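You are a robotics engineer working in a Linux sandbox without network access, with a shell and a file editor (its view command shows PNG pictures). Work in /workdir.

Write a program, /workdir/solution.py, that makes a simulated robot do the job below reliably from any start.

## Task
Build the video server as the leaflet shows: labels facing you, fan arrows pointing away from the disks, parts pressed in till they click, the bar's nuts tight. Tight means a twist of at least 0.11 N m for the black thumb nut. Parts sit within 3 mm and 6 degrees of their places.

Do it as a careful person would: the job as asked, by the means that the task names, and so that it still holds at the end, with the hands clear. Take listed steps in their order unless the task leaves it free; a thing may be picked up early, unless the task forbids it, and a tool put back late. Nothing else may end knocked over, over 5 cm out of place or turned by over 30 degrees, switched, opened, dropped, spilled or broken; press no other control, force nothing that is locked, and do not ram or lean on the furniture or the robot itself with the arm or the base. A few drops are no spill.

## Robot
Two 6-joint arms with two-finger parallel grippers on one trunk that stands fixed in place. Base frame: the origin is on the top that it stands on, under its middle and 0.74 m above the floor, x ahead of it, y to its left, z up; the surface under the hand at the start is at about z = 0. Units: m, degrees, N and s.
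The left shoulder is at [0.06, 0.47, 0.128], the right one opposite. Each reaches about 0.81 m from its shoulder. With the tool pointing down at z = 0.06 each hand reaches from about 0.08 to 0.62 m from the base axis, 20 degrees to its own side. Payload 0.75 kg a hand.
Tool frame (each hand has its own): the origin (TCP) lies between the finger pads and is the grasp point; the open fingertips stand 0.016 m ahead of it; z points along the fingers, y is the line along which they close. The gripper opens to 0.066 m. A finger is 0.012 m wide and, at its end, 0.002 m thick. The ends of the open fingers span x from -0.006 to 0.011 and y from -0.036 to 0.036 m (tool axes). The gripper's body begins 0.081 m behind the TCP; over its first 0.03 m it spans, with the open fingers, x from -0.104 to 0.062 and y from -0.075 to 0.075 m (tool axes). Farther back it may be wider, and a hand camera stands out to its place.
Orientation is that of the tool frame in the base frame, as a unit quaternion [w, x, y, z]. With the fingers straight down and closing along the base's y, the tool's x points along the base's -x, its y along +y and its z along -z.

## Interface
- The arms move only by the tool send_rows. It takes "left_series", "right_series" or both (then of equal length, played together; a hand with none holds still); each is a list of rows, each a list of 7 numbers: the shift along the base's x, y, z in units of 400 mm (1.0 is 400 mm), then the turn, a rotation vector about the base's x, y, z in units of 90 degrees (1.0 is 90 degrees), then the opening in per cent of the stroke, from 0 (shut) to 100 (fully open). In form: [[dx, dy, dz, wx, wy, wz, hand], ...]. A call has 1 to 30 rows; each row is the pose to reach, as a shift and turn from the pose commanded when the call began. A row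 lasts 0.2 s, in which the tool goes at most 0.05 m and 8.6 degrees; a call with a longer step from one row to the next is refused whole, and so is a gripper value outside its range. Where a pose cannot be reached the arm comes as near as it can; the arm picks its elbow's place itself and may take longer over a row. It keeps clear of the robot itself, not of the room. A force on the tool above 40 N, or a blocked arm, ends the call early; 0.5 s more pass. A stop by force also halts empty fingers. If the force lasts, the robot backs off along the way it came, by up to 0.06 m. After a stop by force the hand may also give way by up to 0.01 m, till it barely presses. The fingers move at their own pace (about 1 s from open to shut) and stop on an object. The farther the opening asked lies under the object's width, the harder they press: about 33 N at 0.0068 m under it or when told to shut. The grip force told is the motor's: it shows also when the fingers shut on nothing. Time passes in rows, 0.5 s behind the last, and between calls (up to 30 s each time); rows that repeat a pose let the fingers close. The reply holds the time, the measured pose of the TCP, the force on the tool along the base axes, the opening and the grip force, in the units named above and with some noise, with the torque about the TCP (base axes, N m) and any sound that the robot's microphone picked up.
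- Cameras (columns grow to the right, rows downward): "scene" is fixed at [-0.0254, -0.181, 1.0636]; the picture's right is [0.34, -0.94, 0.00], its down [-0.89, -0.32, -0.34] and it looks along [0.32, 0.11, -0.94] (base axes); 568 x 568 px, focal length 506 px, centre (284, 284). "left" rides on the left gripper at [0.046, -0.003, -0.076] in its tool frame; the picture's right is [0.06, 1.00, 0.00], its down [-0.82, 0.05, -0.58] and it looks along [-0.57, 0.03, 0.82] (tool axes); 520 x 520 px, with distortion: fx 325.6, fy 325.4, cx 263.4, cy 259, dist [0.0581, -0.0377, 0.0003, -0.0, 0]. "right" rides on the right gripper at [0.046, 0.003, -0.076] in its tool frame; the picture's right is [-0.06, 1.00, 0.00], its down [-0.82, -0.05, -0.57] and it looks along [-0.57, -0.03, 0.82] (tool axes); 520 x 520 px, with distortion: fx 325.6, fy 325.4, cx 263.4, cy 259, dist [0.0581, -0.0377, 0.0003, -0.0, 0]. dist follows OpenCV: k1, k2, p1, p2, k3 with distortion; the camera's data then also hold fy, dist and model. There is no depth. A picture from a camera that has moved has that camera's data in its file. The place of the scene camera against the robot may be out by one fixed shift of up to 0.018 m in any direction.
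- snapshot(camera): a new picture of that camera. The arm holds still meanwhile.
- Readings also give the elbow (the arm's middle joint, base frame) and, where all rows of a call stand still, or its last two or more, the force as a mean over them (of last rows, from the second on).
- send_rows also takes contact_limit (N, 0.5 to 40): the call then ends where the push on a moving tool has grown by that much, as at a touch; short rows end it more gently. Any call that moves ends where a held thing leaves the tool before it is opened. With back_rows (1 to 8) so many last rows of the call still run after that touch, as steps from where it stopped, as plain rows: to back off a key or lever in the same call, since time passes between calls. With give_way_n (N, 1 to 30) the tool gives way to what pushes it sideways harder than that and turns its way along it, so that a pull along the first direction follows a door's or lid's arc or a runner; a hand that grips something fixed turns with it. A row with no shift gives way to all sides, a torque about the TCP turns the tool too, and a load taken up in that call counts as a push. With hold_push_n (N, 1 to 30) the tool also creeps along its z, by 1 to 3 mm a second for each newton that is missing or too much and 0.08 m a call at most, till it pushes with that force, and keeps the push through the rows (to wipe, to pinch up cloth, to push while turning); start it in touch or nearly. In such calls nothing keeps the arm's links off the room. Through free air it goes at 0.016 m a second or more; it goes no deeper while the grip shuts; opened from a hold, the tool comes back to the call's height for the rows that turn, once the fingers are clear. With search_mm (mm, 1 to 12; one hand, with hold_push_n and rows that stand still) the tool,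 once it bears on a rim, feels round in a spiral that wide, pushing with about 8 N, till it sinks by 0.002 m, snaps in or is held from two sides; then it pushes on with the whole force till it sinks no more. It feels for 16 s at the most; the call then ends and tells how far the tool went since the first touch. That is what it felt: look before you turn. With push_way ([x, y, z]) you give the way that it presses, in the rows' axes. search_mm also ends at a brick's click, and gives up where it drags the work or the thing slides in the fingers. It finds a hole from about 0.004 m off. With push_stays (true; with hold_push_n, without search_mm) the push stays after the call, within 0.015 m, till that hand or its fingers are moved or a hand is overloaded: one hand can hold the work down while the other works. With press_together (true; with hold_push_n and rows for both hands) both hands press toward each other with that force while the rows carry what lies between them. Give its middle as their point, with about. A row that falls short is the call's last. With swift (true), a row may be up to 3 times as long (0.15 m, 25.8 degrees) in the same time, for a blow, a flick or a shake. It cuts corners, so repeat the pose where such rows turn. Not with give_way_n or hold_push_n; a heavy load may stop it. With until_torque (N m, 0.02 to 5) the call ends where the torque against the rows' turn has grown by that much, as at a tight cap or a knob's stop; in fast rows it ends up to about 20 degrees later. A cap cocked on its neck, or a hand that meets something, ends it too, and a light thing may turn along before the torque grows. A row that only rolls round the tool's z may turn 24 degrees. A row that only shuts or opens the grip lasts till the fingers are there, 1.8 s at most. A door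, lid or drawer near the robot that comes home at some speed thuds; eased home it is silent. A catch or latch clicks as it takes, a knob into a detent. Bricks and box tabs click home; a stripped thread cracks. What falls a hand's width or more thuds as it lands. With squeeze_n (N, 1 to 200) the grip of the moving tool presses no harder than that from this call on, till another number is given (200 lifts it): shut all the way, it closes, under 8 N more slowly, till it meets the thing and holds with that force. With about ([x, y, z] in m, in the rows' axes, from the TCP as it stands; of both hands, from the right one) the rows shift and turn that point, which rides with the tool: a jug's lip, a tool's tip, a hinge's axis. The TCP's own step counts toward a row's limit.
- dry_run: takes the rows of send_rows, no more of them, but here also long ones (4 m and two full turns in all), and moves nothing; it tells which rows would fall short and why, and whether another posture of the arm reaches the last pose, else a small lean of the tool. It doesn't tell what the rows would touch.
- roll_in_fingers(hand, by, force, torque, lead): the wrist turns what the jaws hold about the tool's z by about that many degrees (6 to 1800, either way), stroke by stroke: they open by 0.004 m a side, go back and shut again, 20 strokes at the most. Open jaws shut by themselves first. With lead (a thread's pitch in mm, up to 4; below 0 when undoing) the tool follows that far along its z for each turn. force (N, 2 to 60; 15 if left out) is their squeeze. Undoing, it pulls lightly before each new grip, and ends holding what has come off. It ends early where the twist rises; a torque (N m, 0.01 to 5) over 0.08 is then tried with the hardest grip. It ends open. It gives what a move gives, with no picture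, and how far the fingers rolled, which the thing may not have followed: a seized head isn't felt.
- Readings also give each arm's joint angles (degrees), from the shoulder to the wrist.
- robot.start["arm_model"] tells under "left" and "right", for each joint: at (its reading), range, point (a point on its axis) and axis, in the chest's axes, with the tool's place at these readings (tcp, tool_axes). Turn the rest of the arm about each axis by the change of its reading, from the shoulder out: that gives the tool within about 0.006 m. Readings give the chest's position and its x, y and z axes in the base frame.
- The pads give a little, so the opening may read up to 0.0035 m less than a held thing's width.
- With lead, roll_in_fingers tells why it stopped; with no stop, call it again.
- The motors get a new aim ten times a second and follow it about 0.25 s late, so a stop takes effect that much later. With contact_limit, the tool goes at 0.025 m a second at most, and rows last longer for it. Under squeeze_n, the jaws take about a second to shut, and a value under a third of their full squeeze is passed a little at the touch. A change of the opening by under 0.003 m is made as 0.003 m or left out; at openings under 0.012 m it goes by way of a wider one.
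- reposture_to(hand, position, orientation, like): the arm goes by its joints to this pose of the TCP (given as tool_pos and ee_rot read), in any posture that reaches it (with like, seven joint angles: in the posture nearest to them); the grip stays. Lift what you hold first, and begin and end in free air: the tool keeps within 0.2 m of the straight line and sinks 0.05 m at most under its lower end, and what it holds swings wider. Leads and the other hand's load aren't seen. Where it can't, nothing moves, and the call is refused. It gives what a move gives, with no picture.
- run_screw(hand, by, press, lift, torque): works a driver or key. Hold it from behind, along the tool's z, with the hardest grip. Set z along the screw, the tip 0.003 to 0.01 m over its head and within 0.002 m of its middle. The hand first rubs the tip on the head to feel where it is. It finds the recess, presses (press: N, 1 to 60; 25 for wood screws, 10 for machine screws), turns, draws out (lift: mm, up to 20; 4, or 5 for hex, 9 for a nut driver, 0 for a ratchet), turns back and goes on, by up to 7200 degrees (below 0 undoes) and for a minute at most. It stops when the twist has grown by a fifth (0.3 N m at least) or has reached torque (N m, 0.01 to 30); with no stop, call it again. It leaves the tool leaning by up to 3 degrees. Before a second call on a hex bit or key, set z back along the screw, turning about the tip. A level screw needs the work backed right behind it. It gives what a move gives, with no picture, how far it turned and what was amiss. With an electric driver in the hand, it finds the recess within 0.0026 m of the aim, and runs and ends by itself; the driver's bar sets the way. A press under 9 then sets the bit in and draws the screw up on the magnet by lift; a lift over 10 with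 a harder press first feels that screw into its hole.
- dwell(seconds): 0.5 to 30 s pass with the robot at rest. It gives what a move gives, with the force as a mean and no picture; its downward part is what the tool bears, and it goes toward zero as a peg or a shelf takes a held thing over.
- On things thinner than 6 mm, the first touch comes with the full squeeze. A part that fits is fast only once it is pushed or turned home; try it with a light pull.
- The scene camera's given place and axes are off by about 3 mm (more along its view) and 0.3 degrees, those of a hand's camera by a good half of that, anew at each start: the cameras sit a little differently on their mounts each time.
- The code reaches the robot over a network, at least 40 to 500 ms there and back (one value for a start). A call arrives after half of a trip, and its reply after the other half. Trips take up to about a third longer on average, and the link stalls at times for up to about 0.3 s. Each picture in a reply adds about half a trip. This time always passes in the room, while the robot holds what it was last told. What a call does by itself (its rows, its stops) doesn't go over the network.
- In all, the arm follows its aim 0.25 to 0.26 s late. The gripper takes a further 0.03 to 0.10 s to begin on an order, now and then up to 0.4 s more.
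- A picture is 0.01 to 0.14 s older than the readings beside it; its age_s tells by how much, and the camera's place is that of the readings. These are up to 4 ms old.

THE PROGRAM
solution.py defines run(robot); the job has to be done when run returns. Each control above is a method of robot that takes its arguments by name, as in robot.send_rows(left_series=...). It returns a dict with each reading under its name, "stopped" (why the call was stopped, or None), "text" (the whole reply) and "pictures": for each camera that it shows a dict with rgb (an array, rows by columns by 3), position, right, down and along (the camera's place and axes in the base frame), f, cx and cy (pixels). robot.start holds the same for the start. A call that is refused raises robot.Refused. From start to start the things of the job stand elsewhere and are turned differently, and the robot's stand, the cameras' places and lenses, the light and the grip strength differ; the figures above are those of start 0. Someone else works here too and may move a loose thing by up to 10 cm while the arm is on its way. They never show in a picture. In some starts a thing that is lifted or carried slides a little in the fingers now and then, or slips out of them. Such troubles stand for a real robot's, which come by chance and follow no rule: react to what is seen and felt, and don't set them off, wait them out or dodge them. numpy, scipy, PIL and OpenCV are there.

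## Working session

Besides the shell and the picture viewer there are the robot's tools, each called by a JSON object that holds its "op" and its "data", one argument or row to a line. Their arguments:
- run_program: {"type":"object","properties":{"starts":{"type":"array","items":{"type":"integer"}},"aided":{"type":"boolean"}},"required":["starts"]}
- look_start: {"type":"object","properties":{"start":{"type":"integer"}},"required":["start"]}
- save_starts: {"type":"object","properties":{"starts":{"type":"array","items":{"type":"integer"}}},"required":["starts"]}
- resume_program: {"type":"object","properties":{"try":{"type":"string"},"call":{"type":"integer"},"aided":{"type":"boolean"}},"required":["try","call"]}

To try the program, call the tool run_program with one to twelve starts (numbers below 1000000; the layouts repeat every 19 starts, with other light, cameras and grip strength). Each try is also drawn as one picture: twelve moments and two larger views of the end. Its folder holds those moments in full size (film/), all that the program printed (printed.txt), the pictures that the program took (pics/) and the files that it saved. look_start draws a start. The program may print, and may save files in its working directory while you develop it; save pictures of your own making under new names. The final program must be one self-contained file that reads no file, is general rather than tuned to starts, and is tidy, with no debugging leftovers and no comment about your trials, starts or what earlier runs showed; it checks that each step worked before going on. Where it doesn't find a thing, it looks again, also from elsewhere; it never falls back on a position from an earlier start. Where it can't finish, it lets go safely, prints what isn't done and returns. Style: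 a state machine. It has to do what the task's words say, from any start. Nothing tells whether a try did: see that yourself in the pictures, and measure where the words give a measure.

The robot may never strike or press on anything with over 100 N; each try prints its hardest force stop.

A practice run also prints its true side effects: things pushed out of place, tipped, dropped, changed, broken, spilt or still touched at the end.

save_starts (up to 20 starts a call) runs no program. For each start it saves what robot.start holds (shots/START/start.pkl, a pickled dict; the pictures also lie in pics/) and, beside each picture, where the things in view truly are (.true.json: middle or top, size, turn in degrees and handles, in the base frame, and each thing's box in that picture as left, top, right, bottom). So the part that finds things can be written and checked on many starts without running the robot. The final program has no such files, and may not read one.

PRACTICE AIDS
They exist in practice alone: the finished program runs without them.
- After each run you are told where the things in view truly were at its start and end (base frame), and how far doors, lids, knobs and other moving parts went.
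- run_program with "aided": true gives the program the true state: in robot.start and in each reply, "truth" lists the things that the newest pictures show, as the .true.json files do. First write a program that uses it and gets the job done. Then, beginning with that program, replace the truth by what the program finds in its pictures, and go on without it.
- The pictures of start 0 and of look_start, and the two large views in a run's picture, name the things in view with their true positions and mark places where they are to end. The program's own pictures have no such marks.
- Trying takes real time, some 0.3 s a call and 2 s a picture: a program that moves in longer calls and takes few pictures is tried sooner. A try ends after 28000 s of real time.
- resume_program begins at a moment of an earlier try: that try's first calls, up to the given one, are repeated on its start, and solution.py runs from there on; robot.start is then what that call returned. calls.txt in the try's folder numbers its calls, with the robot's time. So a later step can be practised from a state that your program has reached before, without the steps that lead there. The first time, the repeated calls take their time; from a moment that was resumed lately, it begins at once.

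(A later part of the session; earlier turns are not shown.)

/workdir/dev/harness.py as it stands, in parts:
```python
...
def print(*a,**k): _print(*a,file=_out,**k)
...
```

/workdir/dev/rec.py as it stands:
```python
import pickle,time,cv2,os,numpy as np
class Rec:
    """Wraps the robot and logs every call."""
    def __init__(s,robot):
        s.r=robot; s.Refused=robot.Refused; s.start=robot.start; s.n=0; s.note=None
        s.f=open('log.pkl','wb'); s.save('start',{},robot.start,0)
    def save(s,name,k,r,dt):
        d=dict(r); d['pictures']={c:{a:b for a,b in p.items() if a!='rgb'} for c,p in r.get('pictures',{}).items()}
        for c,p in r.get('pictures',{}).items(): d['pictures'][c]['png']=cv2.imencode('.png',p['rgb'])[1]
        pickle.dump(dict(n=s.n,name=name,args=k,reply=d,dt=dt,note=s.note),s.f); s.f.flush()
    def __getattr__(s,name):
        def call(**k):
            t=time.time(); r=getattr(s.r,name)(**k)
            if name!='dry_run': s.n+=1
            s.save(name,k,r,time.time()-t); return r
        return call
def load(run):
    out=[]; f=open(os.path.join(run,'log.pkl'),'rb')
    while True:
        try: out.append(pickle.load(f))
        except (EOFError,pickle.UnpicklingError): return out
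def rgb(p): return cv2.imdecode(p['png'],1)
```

```bash
cd /workdir; ls runs; grep -h -B4 -A12 "has not clicked" runs/01[123]_start*/out.txt | cut -c1-190 | head -150
```

```text
002_start1
003_start1
004_start1
004_start12
005_start1
005_start12
006_start1
006_start12
006_start2
006_start3
006_start4
006_start5
007_start0
007_start12
007_start2
007_start3
007_start7
007_start9
008_start0
008_start12
009_start1
009_start10
009_start4
009_start5
009_start6
009_start8
010_start1
010_start12
011_start1
011_start12
011_start9
012_src
012_start0
012_start1
012_start2
012_start3
012_start4
012_start7
013_src
013_start24
013_start25
013_start27
013_start28
014_start27
015_start27
015_start28
 200  341.6 cpu  0.0 r insert   height 8.4 miss [ 1.9 -1.8  0.   0.1 -0.4 -0. ] clicked False F [1.2, 2.0, 17.2]
 203  362.5 cpu  0.0 r press    height 7.9 miss [ 2.7 -1.5 -0.2 -2.   2.1  0.9] clicked False F [-12.7, -15.6, 12.6]
 206  366.1 cpu  0.0 r release  
 208  367.6 cpu  0.3 r check    
Trouble in check: the camera power card has not clicked
 210  370.6 cpu  0.0 r recover  
 212  373.5 cpu  0.4 r examine  camera power card [ 41.6 -91.4  52. ] up [-0.07  0.16  0.98] share 0.82 ev [29.  0.]
 212  373.5 cpu  0.0 r plan     camera power card right w2 ->seat [ 40. -91.  44.] cost 0.5 tilt 6/5 q [[48, 29, 80, 2, 72, -44], [52, 32, 75, -8, 77, -38]]
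 214  377.4 cpu  0.5 r approach camera power card [ 41.9 -91.6  53.5] up [-0.04  0.15  0.99] share 0.86 ev [29.  0.]
 217  382.6 cpu  0.0 r grasp    width 0.0 miss [-0.6 -0.8 -0.4 -0.1  0.   0.2]
 220  404.1 cpu  0.0 r press    height 8.3 miss [ 1.8 -2.1 -0.1 -1.7  1.8  0.2] clicked False F [-5.7, -8.3, 14.2]
 223  407.7 cpu  0.0 r release  
 225  409.2 cpu  0.3 r check    
Trouble in check: the camera power card has not clicked
 227  412.2 cpu  0.0 r recover  
 229  415.1 cpu  0.4 r examine  camera power card [ 41.9 -91.4  52.1] up [-0.07  0.16  0.99] share 0.81 ev [48.  0.]
 229  415.1 cpu  0.0 r plan     camera power card right w2 ->seat [ 40. -91.  44.] cost 0.4 tilt 6/5 q [[48, 28, 80, 1, 72, -44], [52, 32, 75, -8, 77, -38]]
 231  418.9 cpu  0.5 r approach camera power card [ 42.2 -91.6  53.7] up [-0.03  0.15  0.99] share 0.86 ev [48.  0.]
 235  425.9 cpu  0.0 r grasp    width 0.0 miss [ 0.3  1.3 -1.4 -0.1  0.   0. ]
 237  428.4 cpu  0.3 r carry    share 0.70 in hand [ 0.7 -0.1 -1.4  0.4 -0.9  0.2] ev [48.  0.]
 245  440.1 cpu  0.0 r insert   height 6.2 miss [ 0.9 -0.8  0.   0.1 -0.2 -0.1] clicked False F [-0.3, 0.6, 12.5]
      ! None | snap | []
 246  442.4 cpu  0.0 r press    height 2.3 miss [-0.2 -0.2 -0.  -0.1  0.2 -0.1] clicked True F [0.4, -0.4, 19.0]
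 249  446.3 cpu  0.0 r release  
The camera power card is in.
 251  447.8 cpu  0.3 r check    
--
 160  347.4 cpu  0.1 r insert   height 6.7 miss [0.3 0.2 0.  0.3 0.  0. ] clicked False F [-1.2, -1.7, 14.5]
 163  369.0 cpu  0.0 r press    height 2.8 miss [0.2 0.6 0.1 1.9 0.2 0. ] clicked False F [9.3, 12.9, 11.1]
 166  373.4 cpu  0.0 r release  
 168  375.3 cpu  0.3 r check    
Trouble in check: the memory module has not clicked
 170  379.4 cpu  0.0 r recover  
 172  383.6 cpu  0.2 r examine  memory module [ -55.4 -305.4   23.5] up [0. 0. 1.] share 0.74 ev [ 0. -6.]
 174  387.4 cpu  0.4 r examine  memory module [ -55.6 -305.4   23.3] up [-0.01  0.    1.  ] share 0.75 ev [  0. -14.]
 174  387.4 cpu  0.0 r plan     
Trouble in plan: no grip takes the memory module to its seat
 176  391.6 cpu  0.0 r recover  
 178  398.4 cpu  0.2 r examine  memory module [-15.4 -90.6  38.6] up [0.01 0.06 1.  ] share 0.91 ev [43.  0.]
 178  398.4 cpu  0.0 r plan     memory module right w4 ->seat [-16. -90.  33.] cost 0.2 tilt 3/0 q [[57, 28, 84, 1, 64, -31], [58, 31, 80, 0, 68, -31]]
 181  408.1 cpu  0.4 r approach memory module [-15.4 -90.9  38. ] up [0.02 0.07 1.  ] share 0.92 ev [43.  0.]
 184  414.6 cpu  0.0 r grasp    width 2.3 miss [-0.2  0.4 -0.2  0.2  0.2  0.3]
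 187  436.5 cpu  0.0 r press    height 3.3 miss [ 1.   0.2 -0.2 -3.5  2.   0.2] clicked False F [-3.6, -2.5, 13.5]
 190  441.1 cpu  0.0 r release  
 192  442.9 cpu  0.2 r check    
Trouble in check: the memory module has not clicked
 194  446.8 cpu  0.0 r recover  
 196  451.0 cpu  0.3 r examine  memory module [ -55.1 -305.4   23.2] up [0.01 0.   1.  ] share 0.91 ev [ 29. -14.]
 196  451.0 cpu  0.0 r plan     
Trouble in plan: no grip takes the memory module to its seat
 198  455.0 cpu  0.0 r recover  
 200  459.2 cpu  0.5 r examine  memory module [-15.5 -90.6  38.8] up [0.01 0.06 1.  ] share 0.81 ev [69.  0.]
 200  459.2 cpu  0.0 r plan     memory module right w4 ->seat [-16. -90.  33.] cost 0.2 tilt 4/0 q [[57, 28, 84, 1, 64, -31], [58, 31, 80, 0, 68, -31]]
 202  464.2 cpu  0.4 r approach memory module [-15.  -90.9  39.2] up [0.01 0.06 1.  ] share 0.84 ev [69.  0.]
 205  471.1 cpu  0.0 r grasp    width 2.5 miss [-0.3  0.7  0.5  0.3 -0.   0.1]
 207  473.9 cpu  0.3 r carry    share 0.66 in hand [ 0.9 -0.   1.   0.5  0.4  0.6] ev [69.  0.]
 214  486.9 cpu  0.0 r insert   height 4.7 miss [ 1.1  1.3  0.   0.5 -0.5  0. ] clicked False F [-0.2, 0.3, 8.8]
 217  508.8 cpu  0.0 r press    height -3.8 miss [ 0.4 -1.5 -0.1 -0.9 -0.3 -0.7] clicked False F [2.6, 6.0, 10.5]
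 220  513.3 cpu  0.0 r release  
      moved chassis [-2.2 -1.3 -0.8]
 222  515.1 cpu  0.3 r check    
Trouble in check: the memory module has not clicked
 224  519.1 cpu  0.0 r recover  
 226  523.4 cpu  0.3 r examine  memory module [ -54.9 -305.5   23. ] up [0.02 0.01 1.  ] share 0.90 ev [ 58. -14.]
 226  523.4 cpu  0.0 r plan     
Trouble in plan: no grip takes the memory module to its seat
 228  527.5 cpu  0.0 r recover  
 230  531.7 cpu  0.5 r examine  memory module [-18.4 -92.1  34.7] up [ 0.04 -0.02  1.  ] share 0.76 ev [94.  0.]
 230  531.7 cpu  0.0 r plan     memory module right w4 ->seat [-20. -91.  33.] cost 0.2 tilt 3/0 q [[59, 30, 81, -3, 68, -27], [58, 31, 81, 0, 68, -30]]
 232  536.8 cpu  0.5 r approach memory module [-18.4 -92.1  34.7] up [ 0.04 -0.02  1.  ] share 0.29 ev [94.  0.]
 235  543.5 cpu  0.0 r grasp    width 2.3 miss [ 4.4 -2.   0.2 -0.1  0.1 -0.3]
 238  565.2 cpu  0.0 r press    height -1.3 miss [ 5.6  0.  -0.  -1.6  1.4 -0. ] clicked False F [-4.7, -6.9, 11.4]
 241  570.5 cpu  0.0 r release  
 243  572.5 cpu  0.3 r check    
Trouble in check: the memory module has not clicked
 245  576.5 cpu  0.0 r recover  
 247  580.7 cpu  0.3 r examine  memory module [ -54.8 -305.5   22.9] up [0.02 0.01 1.  ] share 0.90 ev [ 87. -14.]
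 247  580.7 cpu  0.0 r plan     
Trouble in plan: no grip takes the memory module to its seat
 249  584.8 cpu  0.0 r recover  
 251  589.0 cpu  0.5 r examine  memory module [-19.3 -91.5  37.5] up [-0.02  0.    1.  ] share 0.33 ev [104.   0.]
 251  589.0 cpu  0.0 r plan     memory module right w4 ->seat [-20. -91.  33.] cost 0.2 tilt 1/0 q [[58, 31, 80, 1, 70, -31], [58, 30, 81, 0, 68, -30]]
 253  593.9 cpu  0.4 r approach memory module [-19.3 -91.5  37.5] up [-0.02  0.    1.  ] share 0.22 ev [104.   0.]
 257  602.5 cpu  0.0 r grasp    width 0.0 miss [-0.5 -0.4 -0.9 -0.1  0.1  0.3]
 259  605.0 cpu  0.3 r carry    share 0.31 in hand [-0.8 -0.8 -1.   0.7 -0.3 -0.6] ev [104.   0.]
 264  614.4 cpu  0.0 r insert   height 0.9 miss [-0.6 -0.8 -0.  -0.1  0.1 -0.1] clicked False F [0.7, 0.2, 4.0]
 267  636.0 cpu  0.1 r press    height -5.6 miss [-1.5 -2.5 -0.  -1.   0.6  0.2] clicked False F [7.0, 11.6, 9.7]
 270  641.4 cpu  0.0 r release  
 272  643.3 cpu  0.2 r check    
Trouble in check: the memory module has not clicked
 274  647.4 cpu  0.0 r recover  
 276  651.6 cpu  0.3 r examine  memory module [ -54.8 -305.6   22.9] up [0.02 0.01 1.  ] share 0.90 ev [116. -14.]
 276  651.6 cpu  0.0 r plan     
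Trouble in plan: no grip takes the memory module to its seat
Not done: the memory module.
Not done: the memory module.
Not done: the camera power card.
Not done: the power module.
Not done: the case fan.
Not done: the case fan.
Not done: the red disk.
Not done: the yellow disk.
```

```bash
cd /workdir; cat > /tmp/stat_press.py <<'E'
import re,glob,collections,sys
D=collections.defaultdict(list)
for f in sorted(glob.glob('runs/0%s_start*/out.txt'%sys.argv[1])):
    kind=None;ins=None
    for l in open(f):
        m=re.match(r'\s*(\d+)\s+([\d.]+) cpu\s+\S+ (\w) (\w+)\s+(.*)',l)
        if not m: continue
        n,t,a,s,r=m.groups(); n=int(n)
        if s=='plan' and r: kind=re.split(' (left|right) ',r)[0].split()[-1]
        if s=='grasp': ins=(n,None)
        if s=='insert' and r: ins=(n,float(r.split()[1]))
        if s=='press' and r: D[kind].append('%s>%.1f(%d%s)'%(ins[1],float(r.split()[1]),n-ins[0],'' if 'True' in r else ' NO'))
for k,v in D.items(): print(k,' '.join(v))
E
python /tmp/stat_press.py '1[123]'; cat dev/fake.py | sed -n 1,200p
```

```text
pin 1.8>-6.5(2) 0.0>0.0(0) 4.5>-1.6(1) 3.4>-2.0(1) 0.5>0.5(0) 4.5>-3.0(2) -0.0>-0.0(0) 4.5>-1.5(1) 3.9>-0.8(1) 4.0>-1.2(1) 5.2>-0.2(1) 3.8>-1.1(1) 5.7>-0.9(1) 3.6>-0.7(1) -0.5>-0.5(0)
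module 4.9>-0.2(2) 5.9>-0.2(2) 5.1>0.4(1) 5.2>0.1(1) 5.7>0.6(1) 5.6>0.4(1) 5.4>0.1(1) 3.1>0.8(3 NO) 2.0>0.1(3 NO) 1.1>-1.1(3 NO) 1.2>-1.4(3 NO) 0.2>-2.2(3 NO) -1.0>-3.4(3 NO) 1.0>-3.7(3 NO) -0.0>-4.5(3 NO) 1.4>-6.3(3 NO) 0.1>-8.6(3 NO) -0.3>-9.4(3 NO) 5.3>-0.0(2) 6.5>1.3(1) 6.1>0.5(1) 6.7>2.8(3 NO) None>3.3(3 NO) 4.7>-3.8(3 NO) None>-1.3(3 NO) 0.9>-5.6(3 NO) 5.2>-0.9(2) 5.3>-0.9(2) 5.7>0.7(1)
card 5.9>1.1(1) 6.4>1.3(1) 8.4>7.9(3 NO) None>8.3(3 NO) 6.2>2.3(1) 6.4>1.6(1)
fan -0.2>-1.7(1) 0.2>-1.8(1) 1.5>-1.5(1) 1.1>-0.7(1) 0.8>-1.3(2) 0.9>-2.3(2) 0.8>-1.6(1) 0.8>-1.7(1)
disk 1.9>0.7(1) 1.9>0.9(1) 2.4>1.0(1) 19.9>13.3(3 NO) 2.1>0.7(1) 2.0>0.8(1) 2.3>1.0(1) 2.2>1.1(1) 17.7>13.1(3 NO) 18.9>12.8(3 NO) 2.2>0.2(2) 1.8>0.3(2) 2.0>0.5(1) 2.4>0.6(1) 2.2>0.4(1) 2.0>0.3(1) 1.2>1.2(0) 1.7>0.1(1) 2.0>0.4(1)
"""A crude stand-in for the robot (kinematics, lag, grasping, rendered pictures), to catch plain bugs."""
import pickle,json,glob,time
KINDS={k.name:k for k,_ in STEPS}
def true_things(start):
    T=[]
    for f in glob.glob(f'/workdir/shots/{start%19}/pics/*.true.json'):
        for t in json.load(open(f))['things']:
            c=np.array(t['centre'])*1e3
            if not any(n==t['name'] and norm(c-d)<3 for n,d,*_ in T): T.append((t['name'],c,t.get('yaw'),t.get('tilt')))
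    o=[c for n,c,*_ in T if n=='disk clamp bar'][0]-[10,205,20]; o[2]=0
    return o,[(n,c-o,y,t) for n,c,y,t in T]
def true_world(s,rng,fill=True):
    w=World(); w.unsurveyed=[]; o,T=true_things(s); w.stand.pose=shift(-o[0],-o[1],0)
    try: w.leaflet.pose=pickle.load(open(f'/tmp/leaflet{s%19}.pkl','rb'))
    except Exception: w.leaflet.pose=shift(215,10,0)
    for n,c,y,t in T:
        k=KINDS.get(n.replace(' drive','').replace('black ',''))
        if k is None: continue
        if k.racks and k is not PUSH_PIN:
            r=min(k.racks,key=lambda r:norm(r[:3,3]-c)); w.parts.append(Part(k,r@k.twins[rng.integers(len(k.twins))],w.tray)); continue
        if k is PUSH_PIN: A=rz(y+180*rng.integers(2))@upright(X)
        elif t<45: A=rz(y+90)@(rx(180) if k is POWER_MODULE and rng.random()<.5 else np.eye(4))
        elif k is CASE_FAN: A=rz(y)@upright(-Y)@ry(90*rng.integers(4))
        else: A=rz(y+90+180*rng.integers(2))@upright(X)
        w.parts.append(Part(k,w.settled(k,placed(A,c))))
    if fill:
        for k,n in (collections.Counter(k for k,_ in STEPS)-collections.Counter(p.kind for p in w.parts)).items():
            for _ in range(n):
                while True:
                    if k.racks and k is not PUSH_PIN:
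                        P=k.racks[rng.integers(len(k.racks))]
                        if all(norm(P[:3,3]-p.pose[:3,3])>20 for p in w.parts): w.parts.append(Part(k,P.copy(),w.tray)); break
                        continue
                    c=np.array([rng.uniform(100,170),rng.uniform(-350,-170) if k is not THUMB_NUT else rng.uniform(170,350),0])
                    if w.relief().height(c[0:1],c[1:2],5)[0]<=18: w.parts.append(Part(k,w.settled(k,placed(rz(rng.uniform(0,360))@upright(X if k is PUSH_PIN else -Y if k is CASE_FAN else Z),c)))); break
    return w
class Fake:
    class Refused(Exception): pass
    def __init__(s,start=0,log=print):
        s.rng=rng=np.random.default_rng(start); s.log=log
        s.start=pickle.load(open(f'/workdir/shots/{start%19}/start.pkl','rb')); s.t=0; s.world=true_world(start,rng); s.base=s.world.stand.pose; s.cpu=0
        s.A={}
        for side in ('left','right'):
            w,x,y,z=s.start[side+'_ee_rot']; T=shift(*1000*np.array(s.start[side+'_tool_pos'])); T[:3,:3]=Rotation.from_quat([x,y,z,w]).as_matrix()
            a=s.A[side]=type('A',(),{})(); a.chain=Chain(side); a.q=a.chain.joints(T); a.lag=Lag(a.chain); a.cmd=a.chain.tool(a.lag.aim(a.q)); a.mount=inv(T)@camera_pose(s.start['pictures'][side]); a.w=66.
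            a.off=rng.normal(size=6)*1.3; a.held=None; a.side=side
        s.quiet=0; s.turned={}; s.done=set(); s.heard=None
    def true(s,a): return s.base@a.chain.tool(a.q+a.off)
    def reply(s,stopped=None):
        r=dict(pictures={},stopped=stopped,text='',time_s=round(s.t,1))
        if s.heard: r['heard']=s.heard; s.heard=None
        for side,a in s.A.items():
            T=a.chain.tool(a.q); x,y,z,w=Rotation.from_matrix(T[:3,:3]).as_quat(); r[side+'_tool_pos']=list(T[:3,3]/1000); r[side+'_ee_rot']=[w,x,y,z]; r[side+'_width']=(a.w-.6*(a.held is not None))/1000
            r[side+'_joint angles']=list(np.insert(a.q,2,0)); r[side+'_ft_force']=[0,0,0]
        return r
    def seat_of(s,p):
        for i,(k,seat) in enumerate(STEPS):
            if k is p.kind and norm(seat[:2,3]-p.pose[:2,3])<4 and p.pose[2,3]<seat[2,3]+k.fitting.entry+1: return i,seat
        for r in p.kind.racks:
            if norm(r[:2,3]-p.pose[:2,3])<4 and p.pose[2,3]<r[2,3]+p.kind.fitting.entry+1: return None,r
        return None,None
    def go(s,a,cmd,extra=0):
        aim=a.chain.joints(cmd); assert np.isfinite(aim).all(),'unreachable'
        if ((aim<a.chain.LOW-1.5)|(aim>a.chain.HIGH+1.5)).any(): s.log('   FAKE: joint limit',a.side,aim.round())
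        a.cmd=cmd; a.lag.weight=a.held.kind.weight if a.held else 0
        mid=2*aim-a.lag.aim(aim); mid=aim-(a.lag.aim(mid)-mid); band=np.abs(a.lag.aim(mid,np.ones(6))-a.lag.aim(mid))*(1+.15*s.rng.normal(size=6))
        q0=a.q; a.q=np.clip(a.q,mid-band,mid+band); p=a.held
        if p:
            if p.kind is THUMB_NUT and p in s.turned:
                s.turned[p]+=(a.q[5]-q0[5])*a.chain.sign; p.pose=placed(p.pose,np.r_[p.pose[:2,3],110-4.7*min(s.turned[p]/2100,1)]); return
            i,seat=s.seat_of(p); old=p.pose; p.pose=s.true(a)@a.rel
            if seat is not None and old[2,3]<seat[2,3]+1.5 and p.pose[2,3]<seat[2,3]+.5:
                deep=seat[2,3]-p.pose[2,3]; a.q=q0; p.pose=old
                if i is not None and p.kind.fitting.force and deep*1.5+extra>.6*p.kind.fitting.force and i not in s.done: s.heard='snap'; s.done.add(i)
                return
            i,seat=s.seat_of(p)
            depth=(seat[2,3]+p.kind.fitting.end*(i is not None)-p.pose[2,3]) if seat is not None else (s.world.floor(apply(p.pose,p.kind.skin))-apply(p.pose,p.kind.skin)[:,2]).max()
            if depth>0:
                a.q=a.chain.joints(shift(z=depth)@a.chain.tool(a.q)); p.pose=s.true(a)@a.rel
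                if i is not None and p.kind is THUMB_NUT: s.turned[p]=0; s.log('   FAKE: nut on stud, off',(p.pose[:2,3]-seat[:2,3]).round(1)); p.pose=placed(np.eye(4),np.r_[seat[:2,3],110]); s.done.add(i)
                if i is not None and p.kind.fitting.force and depth*1.5+extra>.6*p.kind.fitting.force and i not in s.done: s.heard='snap'; s.done.add(i)
        if s.rng.random()<.5:
            R=s.world.relief(*([p] if p else [])); pts,_=hand_skin(round(a.w)); g=R.above(s.true(a)[None],pts)[0]
            if g<-1 and s.t>s.quiet and not (a.w<30 and abs(s.true(a)[2,3]-100)<15): s.quiet=s.t+5; s.log('   FAKE: hand in something by %.1f at'%-g,s.true(a)[:3,3].round())
    def fingers(s,a,want):
        T=s.true(a)
        if a.held and want>a.w+.5:
            p=a.held; a.held=None; i,seat=s.seat_of(p)
            if p in s.turned: pass
            elif seat is not None:
                best=min((seat@t for t in p.kind.alike),key=lambda P:gap_between(P,p.pose)[1]); g=gap_between(best,p.pose)
                s.log('   FAKE: %s let go %s off %.1f mm %.1f deg'%(p.kind.name,'in seat' if i is not None else 'in rack',*g),'' if i is None or i in s.done or not p.kind.fitting.force else 'NOT CLICKED'); p.pose=best if g[1]<20 else p.pose
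                if i is not None: s.done.add(i)
            else:
                P=s.world.settled(p.kind,p.pose); s.log('   FAKE: %s put down, moves %.1f mm %.1f deg'%(p.kind.name,*gap_between(P,p.pose))); p.pose=P
        if not a.held and want<a.w:
            for p in s.world.parts:
                l=apply(inv(T)@p.pose,skin(p.shape.solids,2)) if norm(p.pose[:3,3]-T[:3,3])<110 else np.zeros((0,3))
                l=l[(np.abs(l[:,0]-3.8)<5+.3*(16-l[:,2]))&(l[:,2]<16)&(l[:,2]>0)&(np.abs(l[:,1])<a.w/2+2)]
                if len(l) and np.ptp(l[:,1])>want:
                    a.w=min(np.ptp(l[:,1]),a.w); a.held=p; a.rel=shift(y=-(l[:,1].max()+l[:,1].min())/2)@inv(T)@p.pose; break
        if not a.held: a.w=want
    def send_rows(s,**k):
        t0=time.process_time(); stopped=None
        for side,a in s.A.items():
            rows=k.get(side+'_series')
            if not rows: continue
            assert len(rows)<=30 and all(0<=r[6]<=100 for r in rows); json.dumps(k)
            P=[a.cmd]+[nudged(a.cmd,np.array(r[:6])*np.repeat([400,90],3)) for r in rows]
            for u,v in zip(P,P[1:]): g=gap_between(u,v); assert g[0]<50 and g[1]<(24 if g[0]<1e-6 else 8.6),g
            for r,T in zip(rows,P[1:]):
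                s.go(a,T); s.fingers(a,r[6]*.66); s.t+=.2
                if 'until_torque' in k and a.held and s.turned.get(a.held,0)>2100 and T is not P[1]: stopped='the torque grew'; a.cmd=a.chain.tool(a.q); break
            if 'hold_push_n' in k:
                for _ in range(30):
                    z=s.true(a)[2,3]; s.go(a,shift(z=-1.5)@a.cmd,k['hold_push_n'])
                    if s.true(a)[2,3]>z-.1 and _>3: break
                s.t+=2
            s.t+=.6
        s.cpu+=time.process_time()-t0; return s.reply(stopped)
    def reposture_to(s,hand,position,orientation):
        w,x,y,z=orientation; T=shift(*1000*np.array(position)); T[:3,:3]=Rotation.from_quat([x,y,z,w]).as_matrix(); s.go(s.A[hand],T); s.t+=.85; return s.reply()
    def snapshot(s,camera):
        t0=time.process_time(); a=s.A[camera]; p=dict(s.start['pictures'][camera]); C=a.chain.tool(a.q)@a.mount
        p.update(position=list(C[:3,3]/1000),right=list(C[:3,0]),down=list(C[:3,1]),along=list(C[:3,2]))
        v=View(p,s.true(a)@a.mount); p['rgb']=cv2.GaussianBlur(render(v,s.world.bodies()+[Body(Shape(finger_solids(a.w,BLACK)),s.true(a))]),(0,0),.7); s.t+=.3
        s.cpu+=time.process_time()-t0; return dict(pictures={camera:p},stopped=None,text='')
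```

```bash
cd /workdir; grep -h -B2 -A1 "      ?" runs/01[23]_start*/out.txt | grep -v "^--" | cut -c1-170 | head -120; cat /tmp/calls.py
```

```text
 125  214.9 cpu  0.3 l carry    share 0.68 in hand [-0.4 -0.   0.5  0.1 -2.2  0.1] ev [0.]
      ! stopped in row 3 (left hand): it sank and bears again, or is held from two sides; the comm | snap | []
      ? stopped in row 3 (left hand): it sank and bears again, or is held from two sides; the commanded pose is now the measured one
 129  227.9 cpu  0.0 l insert   height 0.0 miss [ 0.  0.  0. -0. -0.  0.] clicked True F [-1.1, 3.2, -0.3]
 141  253.7 cpu  0.4 r carry    share 0.77 in hand [ 0.8 -0.1  0.6  0.5 -0.3 -0.1] ev [11. -7.]
      ! stopped in row 3 (right hand): it sank and bears again, or is held from two sides; the com | None | []
      ? stopped in row 3 (right hand): it sank and bears again, or is held from two sides; the commanded pose is now the measured one
 148  266.9 cpu  0.1 r insert   height 4.9 miss [ 0.2 -0.1  0.   0.3 -0.1  0. ] clicked False F [0.3, -1.2, 10.3]
 317  554.5 cpu  0.2 l carry    share 0.95 in hand [ 0.6 -0.1  0.1  0.1  0.5  0.2] ev [ 38. -55.]
      ! stopped in row 3 (left hand): it sank and bears again, or is held from two sides; the comm | None | []
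      ? stopped in row 3 (left hand): it sank and bears again, or is held from two sides; the commanded pose is now the measured one
 323  571.5 cpu  0.0 l insert   height 19.9 miss [-0.6 -3.4  0.2 -1.6 -1.   0.3] clicked False F [-7.4, 8.5, 17.8]
 148  258.7 cpu  0.2 r carry    share 0.97 in hand [-0.  -0.   0.3  0.  -0.1 -0. ] ev [0.]
      ! stopped in row 3 (right hand): it sank and bears again, or is held from two sides; the com | None | []
      ? stopped in row 3 (right hand): it sank and bears again, or is held from two sides; the commanded pose is now the measured one
 155  278.1 cpu  0.1 r insert   height 2.7 miss [ 0.3  0.1 -0.1  0.2 -0.3  0.1] clicked False F [-4.9, -2.0, 7.0]
 197  353.5 cpu  0.3 l carry    share 0.51 in hand [ 0.  -0.5  0.8  0.2 -0.4 -0.1] ev [0.]
      ! stopped in row 3 (left hand): it sank and bears again, or is held from two sides; the comm | snap | []
      ? stopped in row 3 (left hand): it sank and bears again, or is held from two sides; the commanded pose is now the measured one
 203  364.9 cpu  0.1 l insert   height 0.5 miss [ 0. -0.  0.  0. -0. -0.] clicked True F [-5.4, 5.2, -1.2]
 378  651.5 cpu  0.3 r carry    share 0.77 in hand [ 0.3 -0.   0.3  0.2  0.5  0.3] ev [ 174.   90.   90.  -24.   46. -101.    0.    0.]
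      ! stopped in row 3 (right hand): it sank and bears again, or is held from two sides; the com | None | []
      ? stopped in row 3 (right hand): it sank and bears again, or is held from two sides; the commanded pose is now the measured one
 386  665.8 cpu  0.1 r insert   height 1.1 miss [-0.   0.  -0.  -0.1 -0.1  0.2] clicked False F [-1.9, 0.1, 5.8]
 454  772.8 cpu  0.3 l carry    share 0.96 in hand [ 1.4  0.  -1.4  0.2  0.6 -0.1] ev [ 64. -51.]
      ! stopped in row 3 (left hand): it sank and bears again, or is held from two sides; the comm | None | []
      ? stopped in row 3 (left hand): it sank and bears again, or is held from two sides; the commanded pose is now the measured one
 459  787.1 cpu  0.0 l insert   height 17.7 miss [-0.  -6.   0.2 -1.6 -1.2 -0.7] clicked False F [-4.6, 3.7, 20.5]
 494  865.3 cpu  0.3 l carry    share 0.96 in hand [ 0.5  0.   0.3  0.2  0.4 -0. ] ev [ 125. -134.]
      ! stopped in row 3 (left hand): it sank and bears again, or is held from two sides; the comm | None | []
      ? stopped in row 3 (left hand): it sank and bears again, or is held from two sides; the commanded pose is now the measured one
 502  882.7 cpu  0.1 l insert   height 18.9 miss [-1.5 -5.4  0.2 -1.4 -1.2 -0.6] clicked False F [0.9, -2.4, 24.9]
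 510  908.9 cpu  0.2 l carry    share 0.83 in hand [-0.7 -0.   0.6  0.1  0.4  0.1] ev [ 144. -161.]
      ! stopped in row 3 (left hand): it sank and bears again, or is held from two sides; the comm | None | []
      ? stopped in row 3 (left hand): it sank and bears again, or is held from two sides; the commanded pose is now the measured one
 516  928.7 cpu  0.1 l insert   height 2.2 miss [ 0.3  0.  -0.  -0.2 -0.   0.2] clicked False F [5.0, -2.7, 6.0]
 193  378.3 cpu  0.3 r carry    share 0.91 in hand [-0.2 -0.1  0.5  0.1  0.9  0.1] ev [0.]
      ! stopped in row 3 (right hand): it sank and bears again, or is held from two sides; the com | snap | []
      ? stopped in row 3 (right hand): it sank and bears again, or is held from two sides; the commanded pose is now the measured one
 197  388.8 cpu  0.0 r insert   height -0.0 miss [ 0.  0.  0. -0.  0.  0.] clicked True F [-0.6, -4.4, 0.7]
 172  298.9 cpu  0.5 r carry    share 0.77 in hand [ 0.5  0.1 -0.3 -0.1 -0.2  0.1] ev [12.  0.]
      ! stopped in row 3 (right hand): it sank and bears again, or is held from two sides; the com | None | []
      ? stopped in row 3 (right hand): it sank and bears again, or is held from two sides; the commanded pose is now the measured one
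 181  316.3 cpu  0.1 r insert   height 8.5 miss [ 0.2 -0.2  0.   0.2 -0.4  0.1] clicked False F [0.8, 3.0, 18.8]
 152  330.8 cpu  0.4 r carry    share 0.75 in hand [-0.4 -0.  -0.  -0.  -0.1  0.1] ev [17.  0.]
      ! stopped in row 3 (right hand): it sank and bears again, or is held from two sides; the com | None | []
      ? stopped in row 3 (right hand): it sank and bears again, or is held from two sides; the commanded pose is now the measured one
 160  347.4 cpu  0.1 r insert   height 6.7 miss [0.3 0.2 0.  0.3 0.  0. ] clicked False F [-1.2, -1.7, 14.5]
 128  222.8 cpu  0.4 l carry    share 0.77 in hand [0.8 0.2 1.4 0.  0.6 0.1] ev [0.]
      ! stopped in row 3 (left hand): it sank and bears again, or is held from two sides; the comm | snap | []
      ? stopped in row 3 (left hand): it sank and bears again, or is held from two sides; the commanded pose is now the measured one
 133  236.8 cpu  0.0 l insert   height -0.5 miss [ 0. -0.  0. -0. -0. -0.] clicked True F [0.2, 1.8, -1.8]
 349  613.6 cpu  0.3 l carry    share 1.00 in hand [4.2 0.1 2.2 0.1 2.5 0.1] ev [ 97. -75.]
      ! stopped in row 3 (left hand): it sank and bears again, or is held from two sides; the comm | snap | []
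      ? stopped in row 3 (left hand): it sank and bears again, or is held from two sides; the commanded pose is now the measured one
 355  632.5 cpu  0.0 l insert   height 1.2 miss [ 0. -0.  0. -0. -0. -0.] clicked True F [2.1, -2.3, 0.1]
 521  890.9 cpu  0.3 l carry    share 0.43 in hand [-0.  -0.1 -0.2 -0.1  1.3  0. ] ev [0.]
      ! stopped in row 3 (left hand): it sank and bears again, or is held from two sides; the comm | None | []
      ? stopped in row 3 (left hand): it sank and bears again, or is held from two sides; the commanded pose is now the measured one
 524  900.9 cpu  0.0 l insert   height 4.8 miss [-0. -0.  0. -0. -0.  0.] clicked False F [4.9, -6.7, 2.8]
import sys; sys.path.insert(0,'/workdir/dev')
import rec,numpy as np
L=rec.load('/workdir/runs/'+sys.argv[1].replace('s','_start')); side=sys.argv[4] if len(sys.argv)>4 else 'right'
for e in L[int(sys.argv[2]):int(sys.argv[3])+1]:
    r=e['reply']; a=e['args']
    print(e['n'],e['name'][:6],len(a.get(side+'_series',[])),{k:v for k,v in a.items() if k in('hold_push_n','search_mm','until_torque')} or '','t%.0f'%r.get('time_s',0),(np.array(r.get(side+'_tool_pos',[0]))*1e3).round(1),'F',r.get(side+'_ft_force'),'w',r.get(side+'_width'),(r.get('stopped') or '')[:110],r.get('heard') or '')
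```

```bash
cd /workdir; cat dev/cases.py; sed -n '/^def align/,/^class Calib/p' src/d_vision.py | head -90
```

```text
import sys,pickle,time; sys.path.insert(0,'/workdir/dev'); import rec
exec(open('/workdir/dev/lib.py').read())
KINDS={k.name:k for k,_ in STEPS}
CASES=[c for f in sorted(_g.glob('/tmp/cases_*.pkl')) for c in pickle.load(open(f,'rb'))]
def case(s,n): return next(c for c in CASES if (c['start'],c['n'])==(s,n))
def build(c):
    w=World(); w.chassis.pose,w.tray.pose,w.leaflet.pose=c['chassis'],c['tray'],c['leaflet']; w.parts=[Part(KINDS[n],P) for n,P in c['parts']]
    p=Part(KINDS[c['kind']],c['tool']@c['in_hand']); p.in_hand=c['in_hand']; w.parts.append(p)
    v=View(dict(c['pic'],rgb=rec.rgb(c['pic'])),c['pose'],w.bodies(),[Body(finger_mask(round(c['width'])),inv(c['mount']))]); v.q=c['q']
    return w,p,v
def align(views, bodies, pivot, prior, move_views=False, finest=1.0):
    """Lays the bodies on their edges in the views, from coarse to fine. Moves either the
    bodies together or the views. Returns the last fit, with the whole step."""
    points = np.vstack([apply(body.pose, body.shape.points[::3]) for body in bodies])
    steps = np.linalg.cholesky(prior).T[:, None]
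    blur = size = 0.0
    for view in views:
        shown = points[view.inside(view.project(points))]
        if len(shown):
            moved = shown + steps[..., :3] + np.cross(rad(steps[..., 3:]), shown - pivot)
            blur = max(blur, np.median(norm(view.project(moved) - view.project(shown), axis=(0, 2))))
            size = max(size, np.ptp(view.project(shown), axis=0).max())
    grains = [grain for grain, least in ((5, 10), (3, 4.5), (1.8, 1.8))
              if blur > least and finest < grain < size / 14] + [finest]
    total = np.zeros(6)
    for stage, grain in enumerate(grains):
        reach = 4.5 * grain if stage else np.clip(2.4 * blur, 4 * grain, 45)
        edge_sets = [Edges(view, view.scene(bodies), bodies, pivot, reach, grain, 700 if grain < 2 else 350)
                     for view in views]
        fit = Fit(edge_sets, prior, -total, search=500 if stage == 0 and blur > 1.8 else 0)
        motion = nudged(shift(*pivot), fit.step) @ shift(*-pivot)
        for thing in views if move_views else bodies:
            thing.pose = (inv(motion) if move_views else motion) @ thing.pose
        total, pivot = total + fit.step, apply(inv(motion) if move_views else motion, pivot)
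    fit.step = total
    return fit
```

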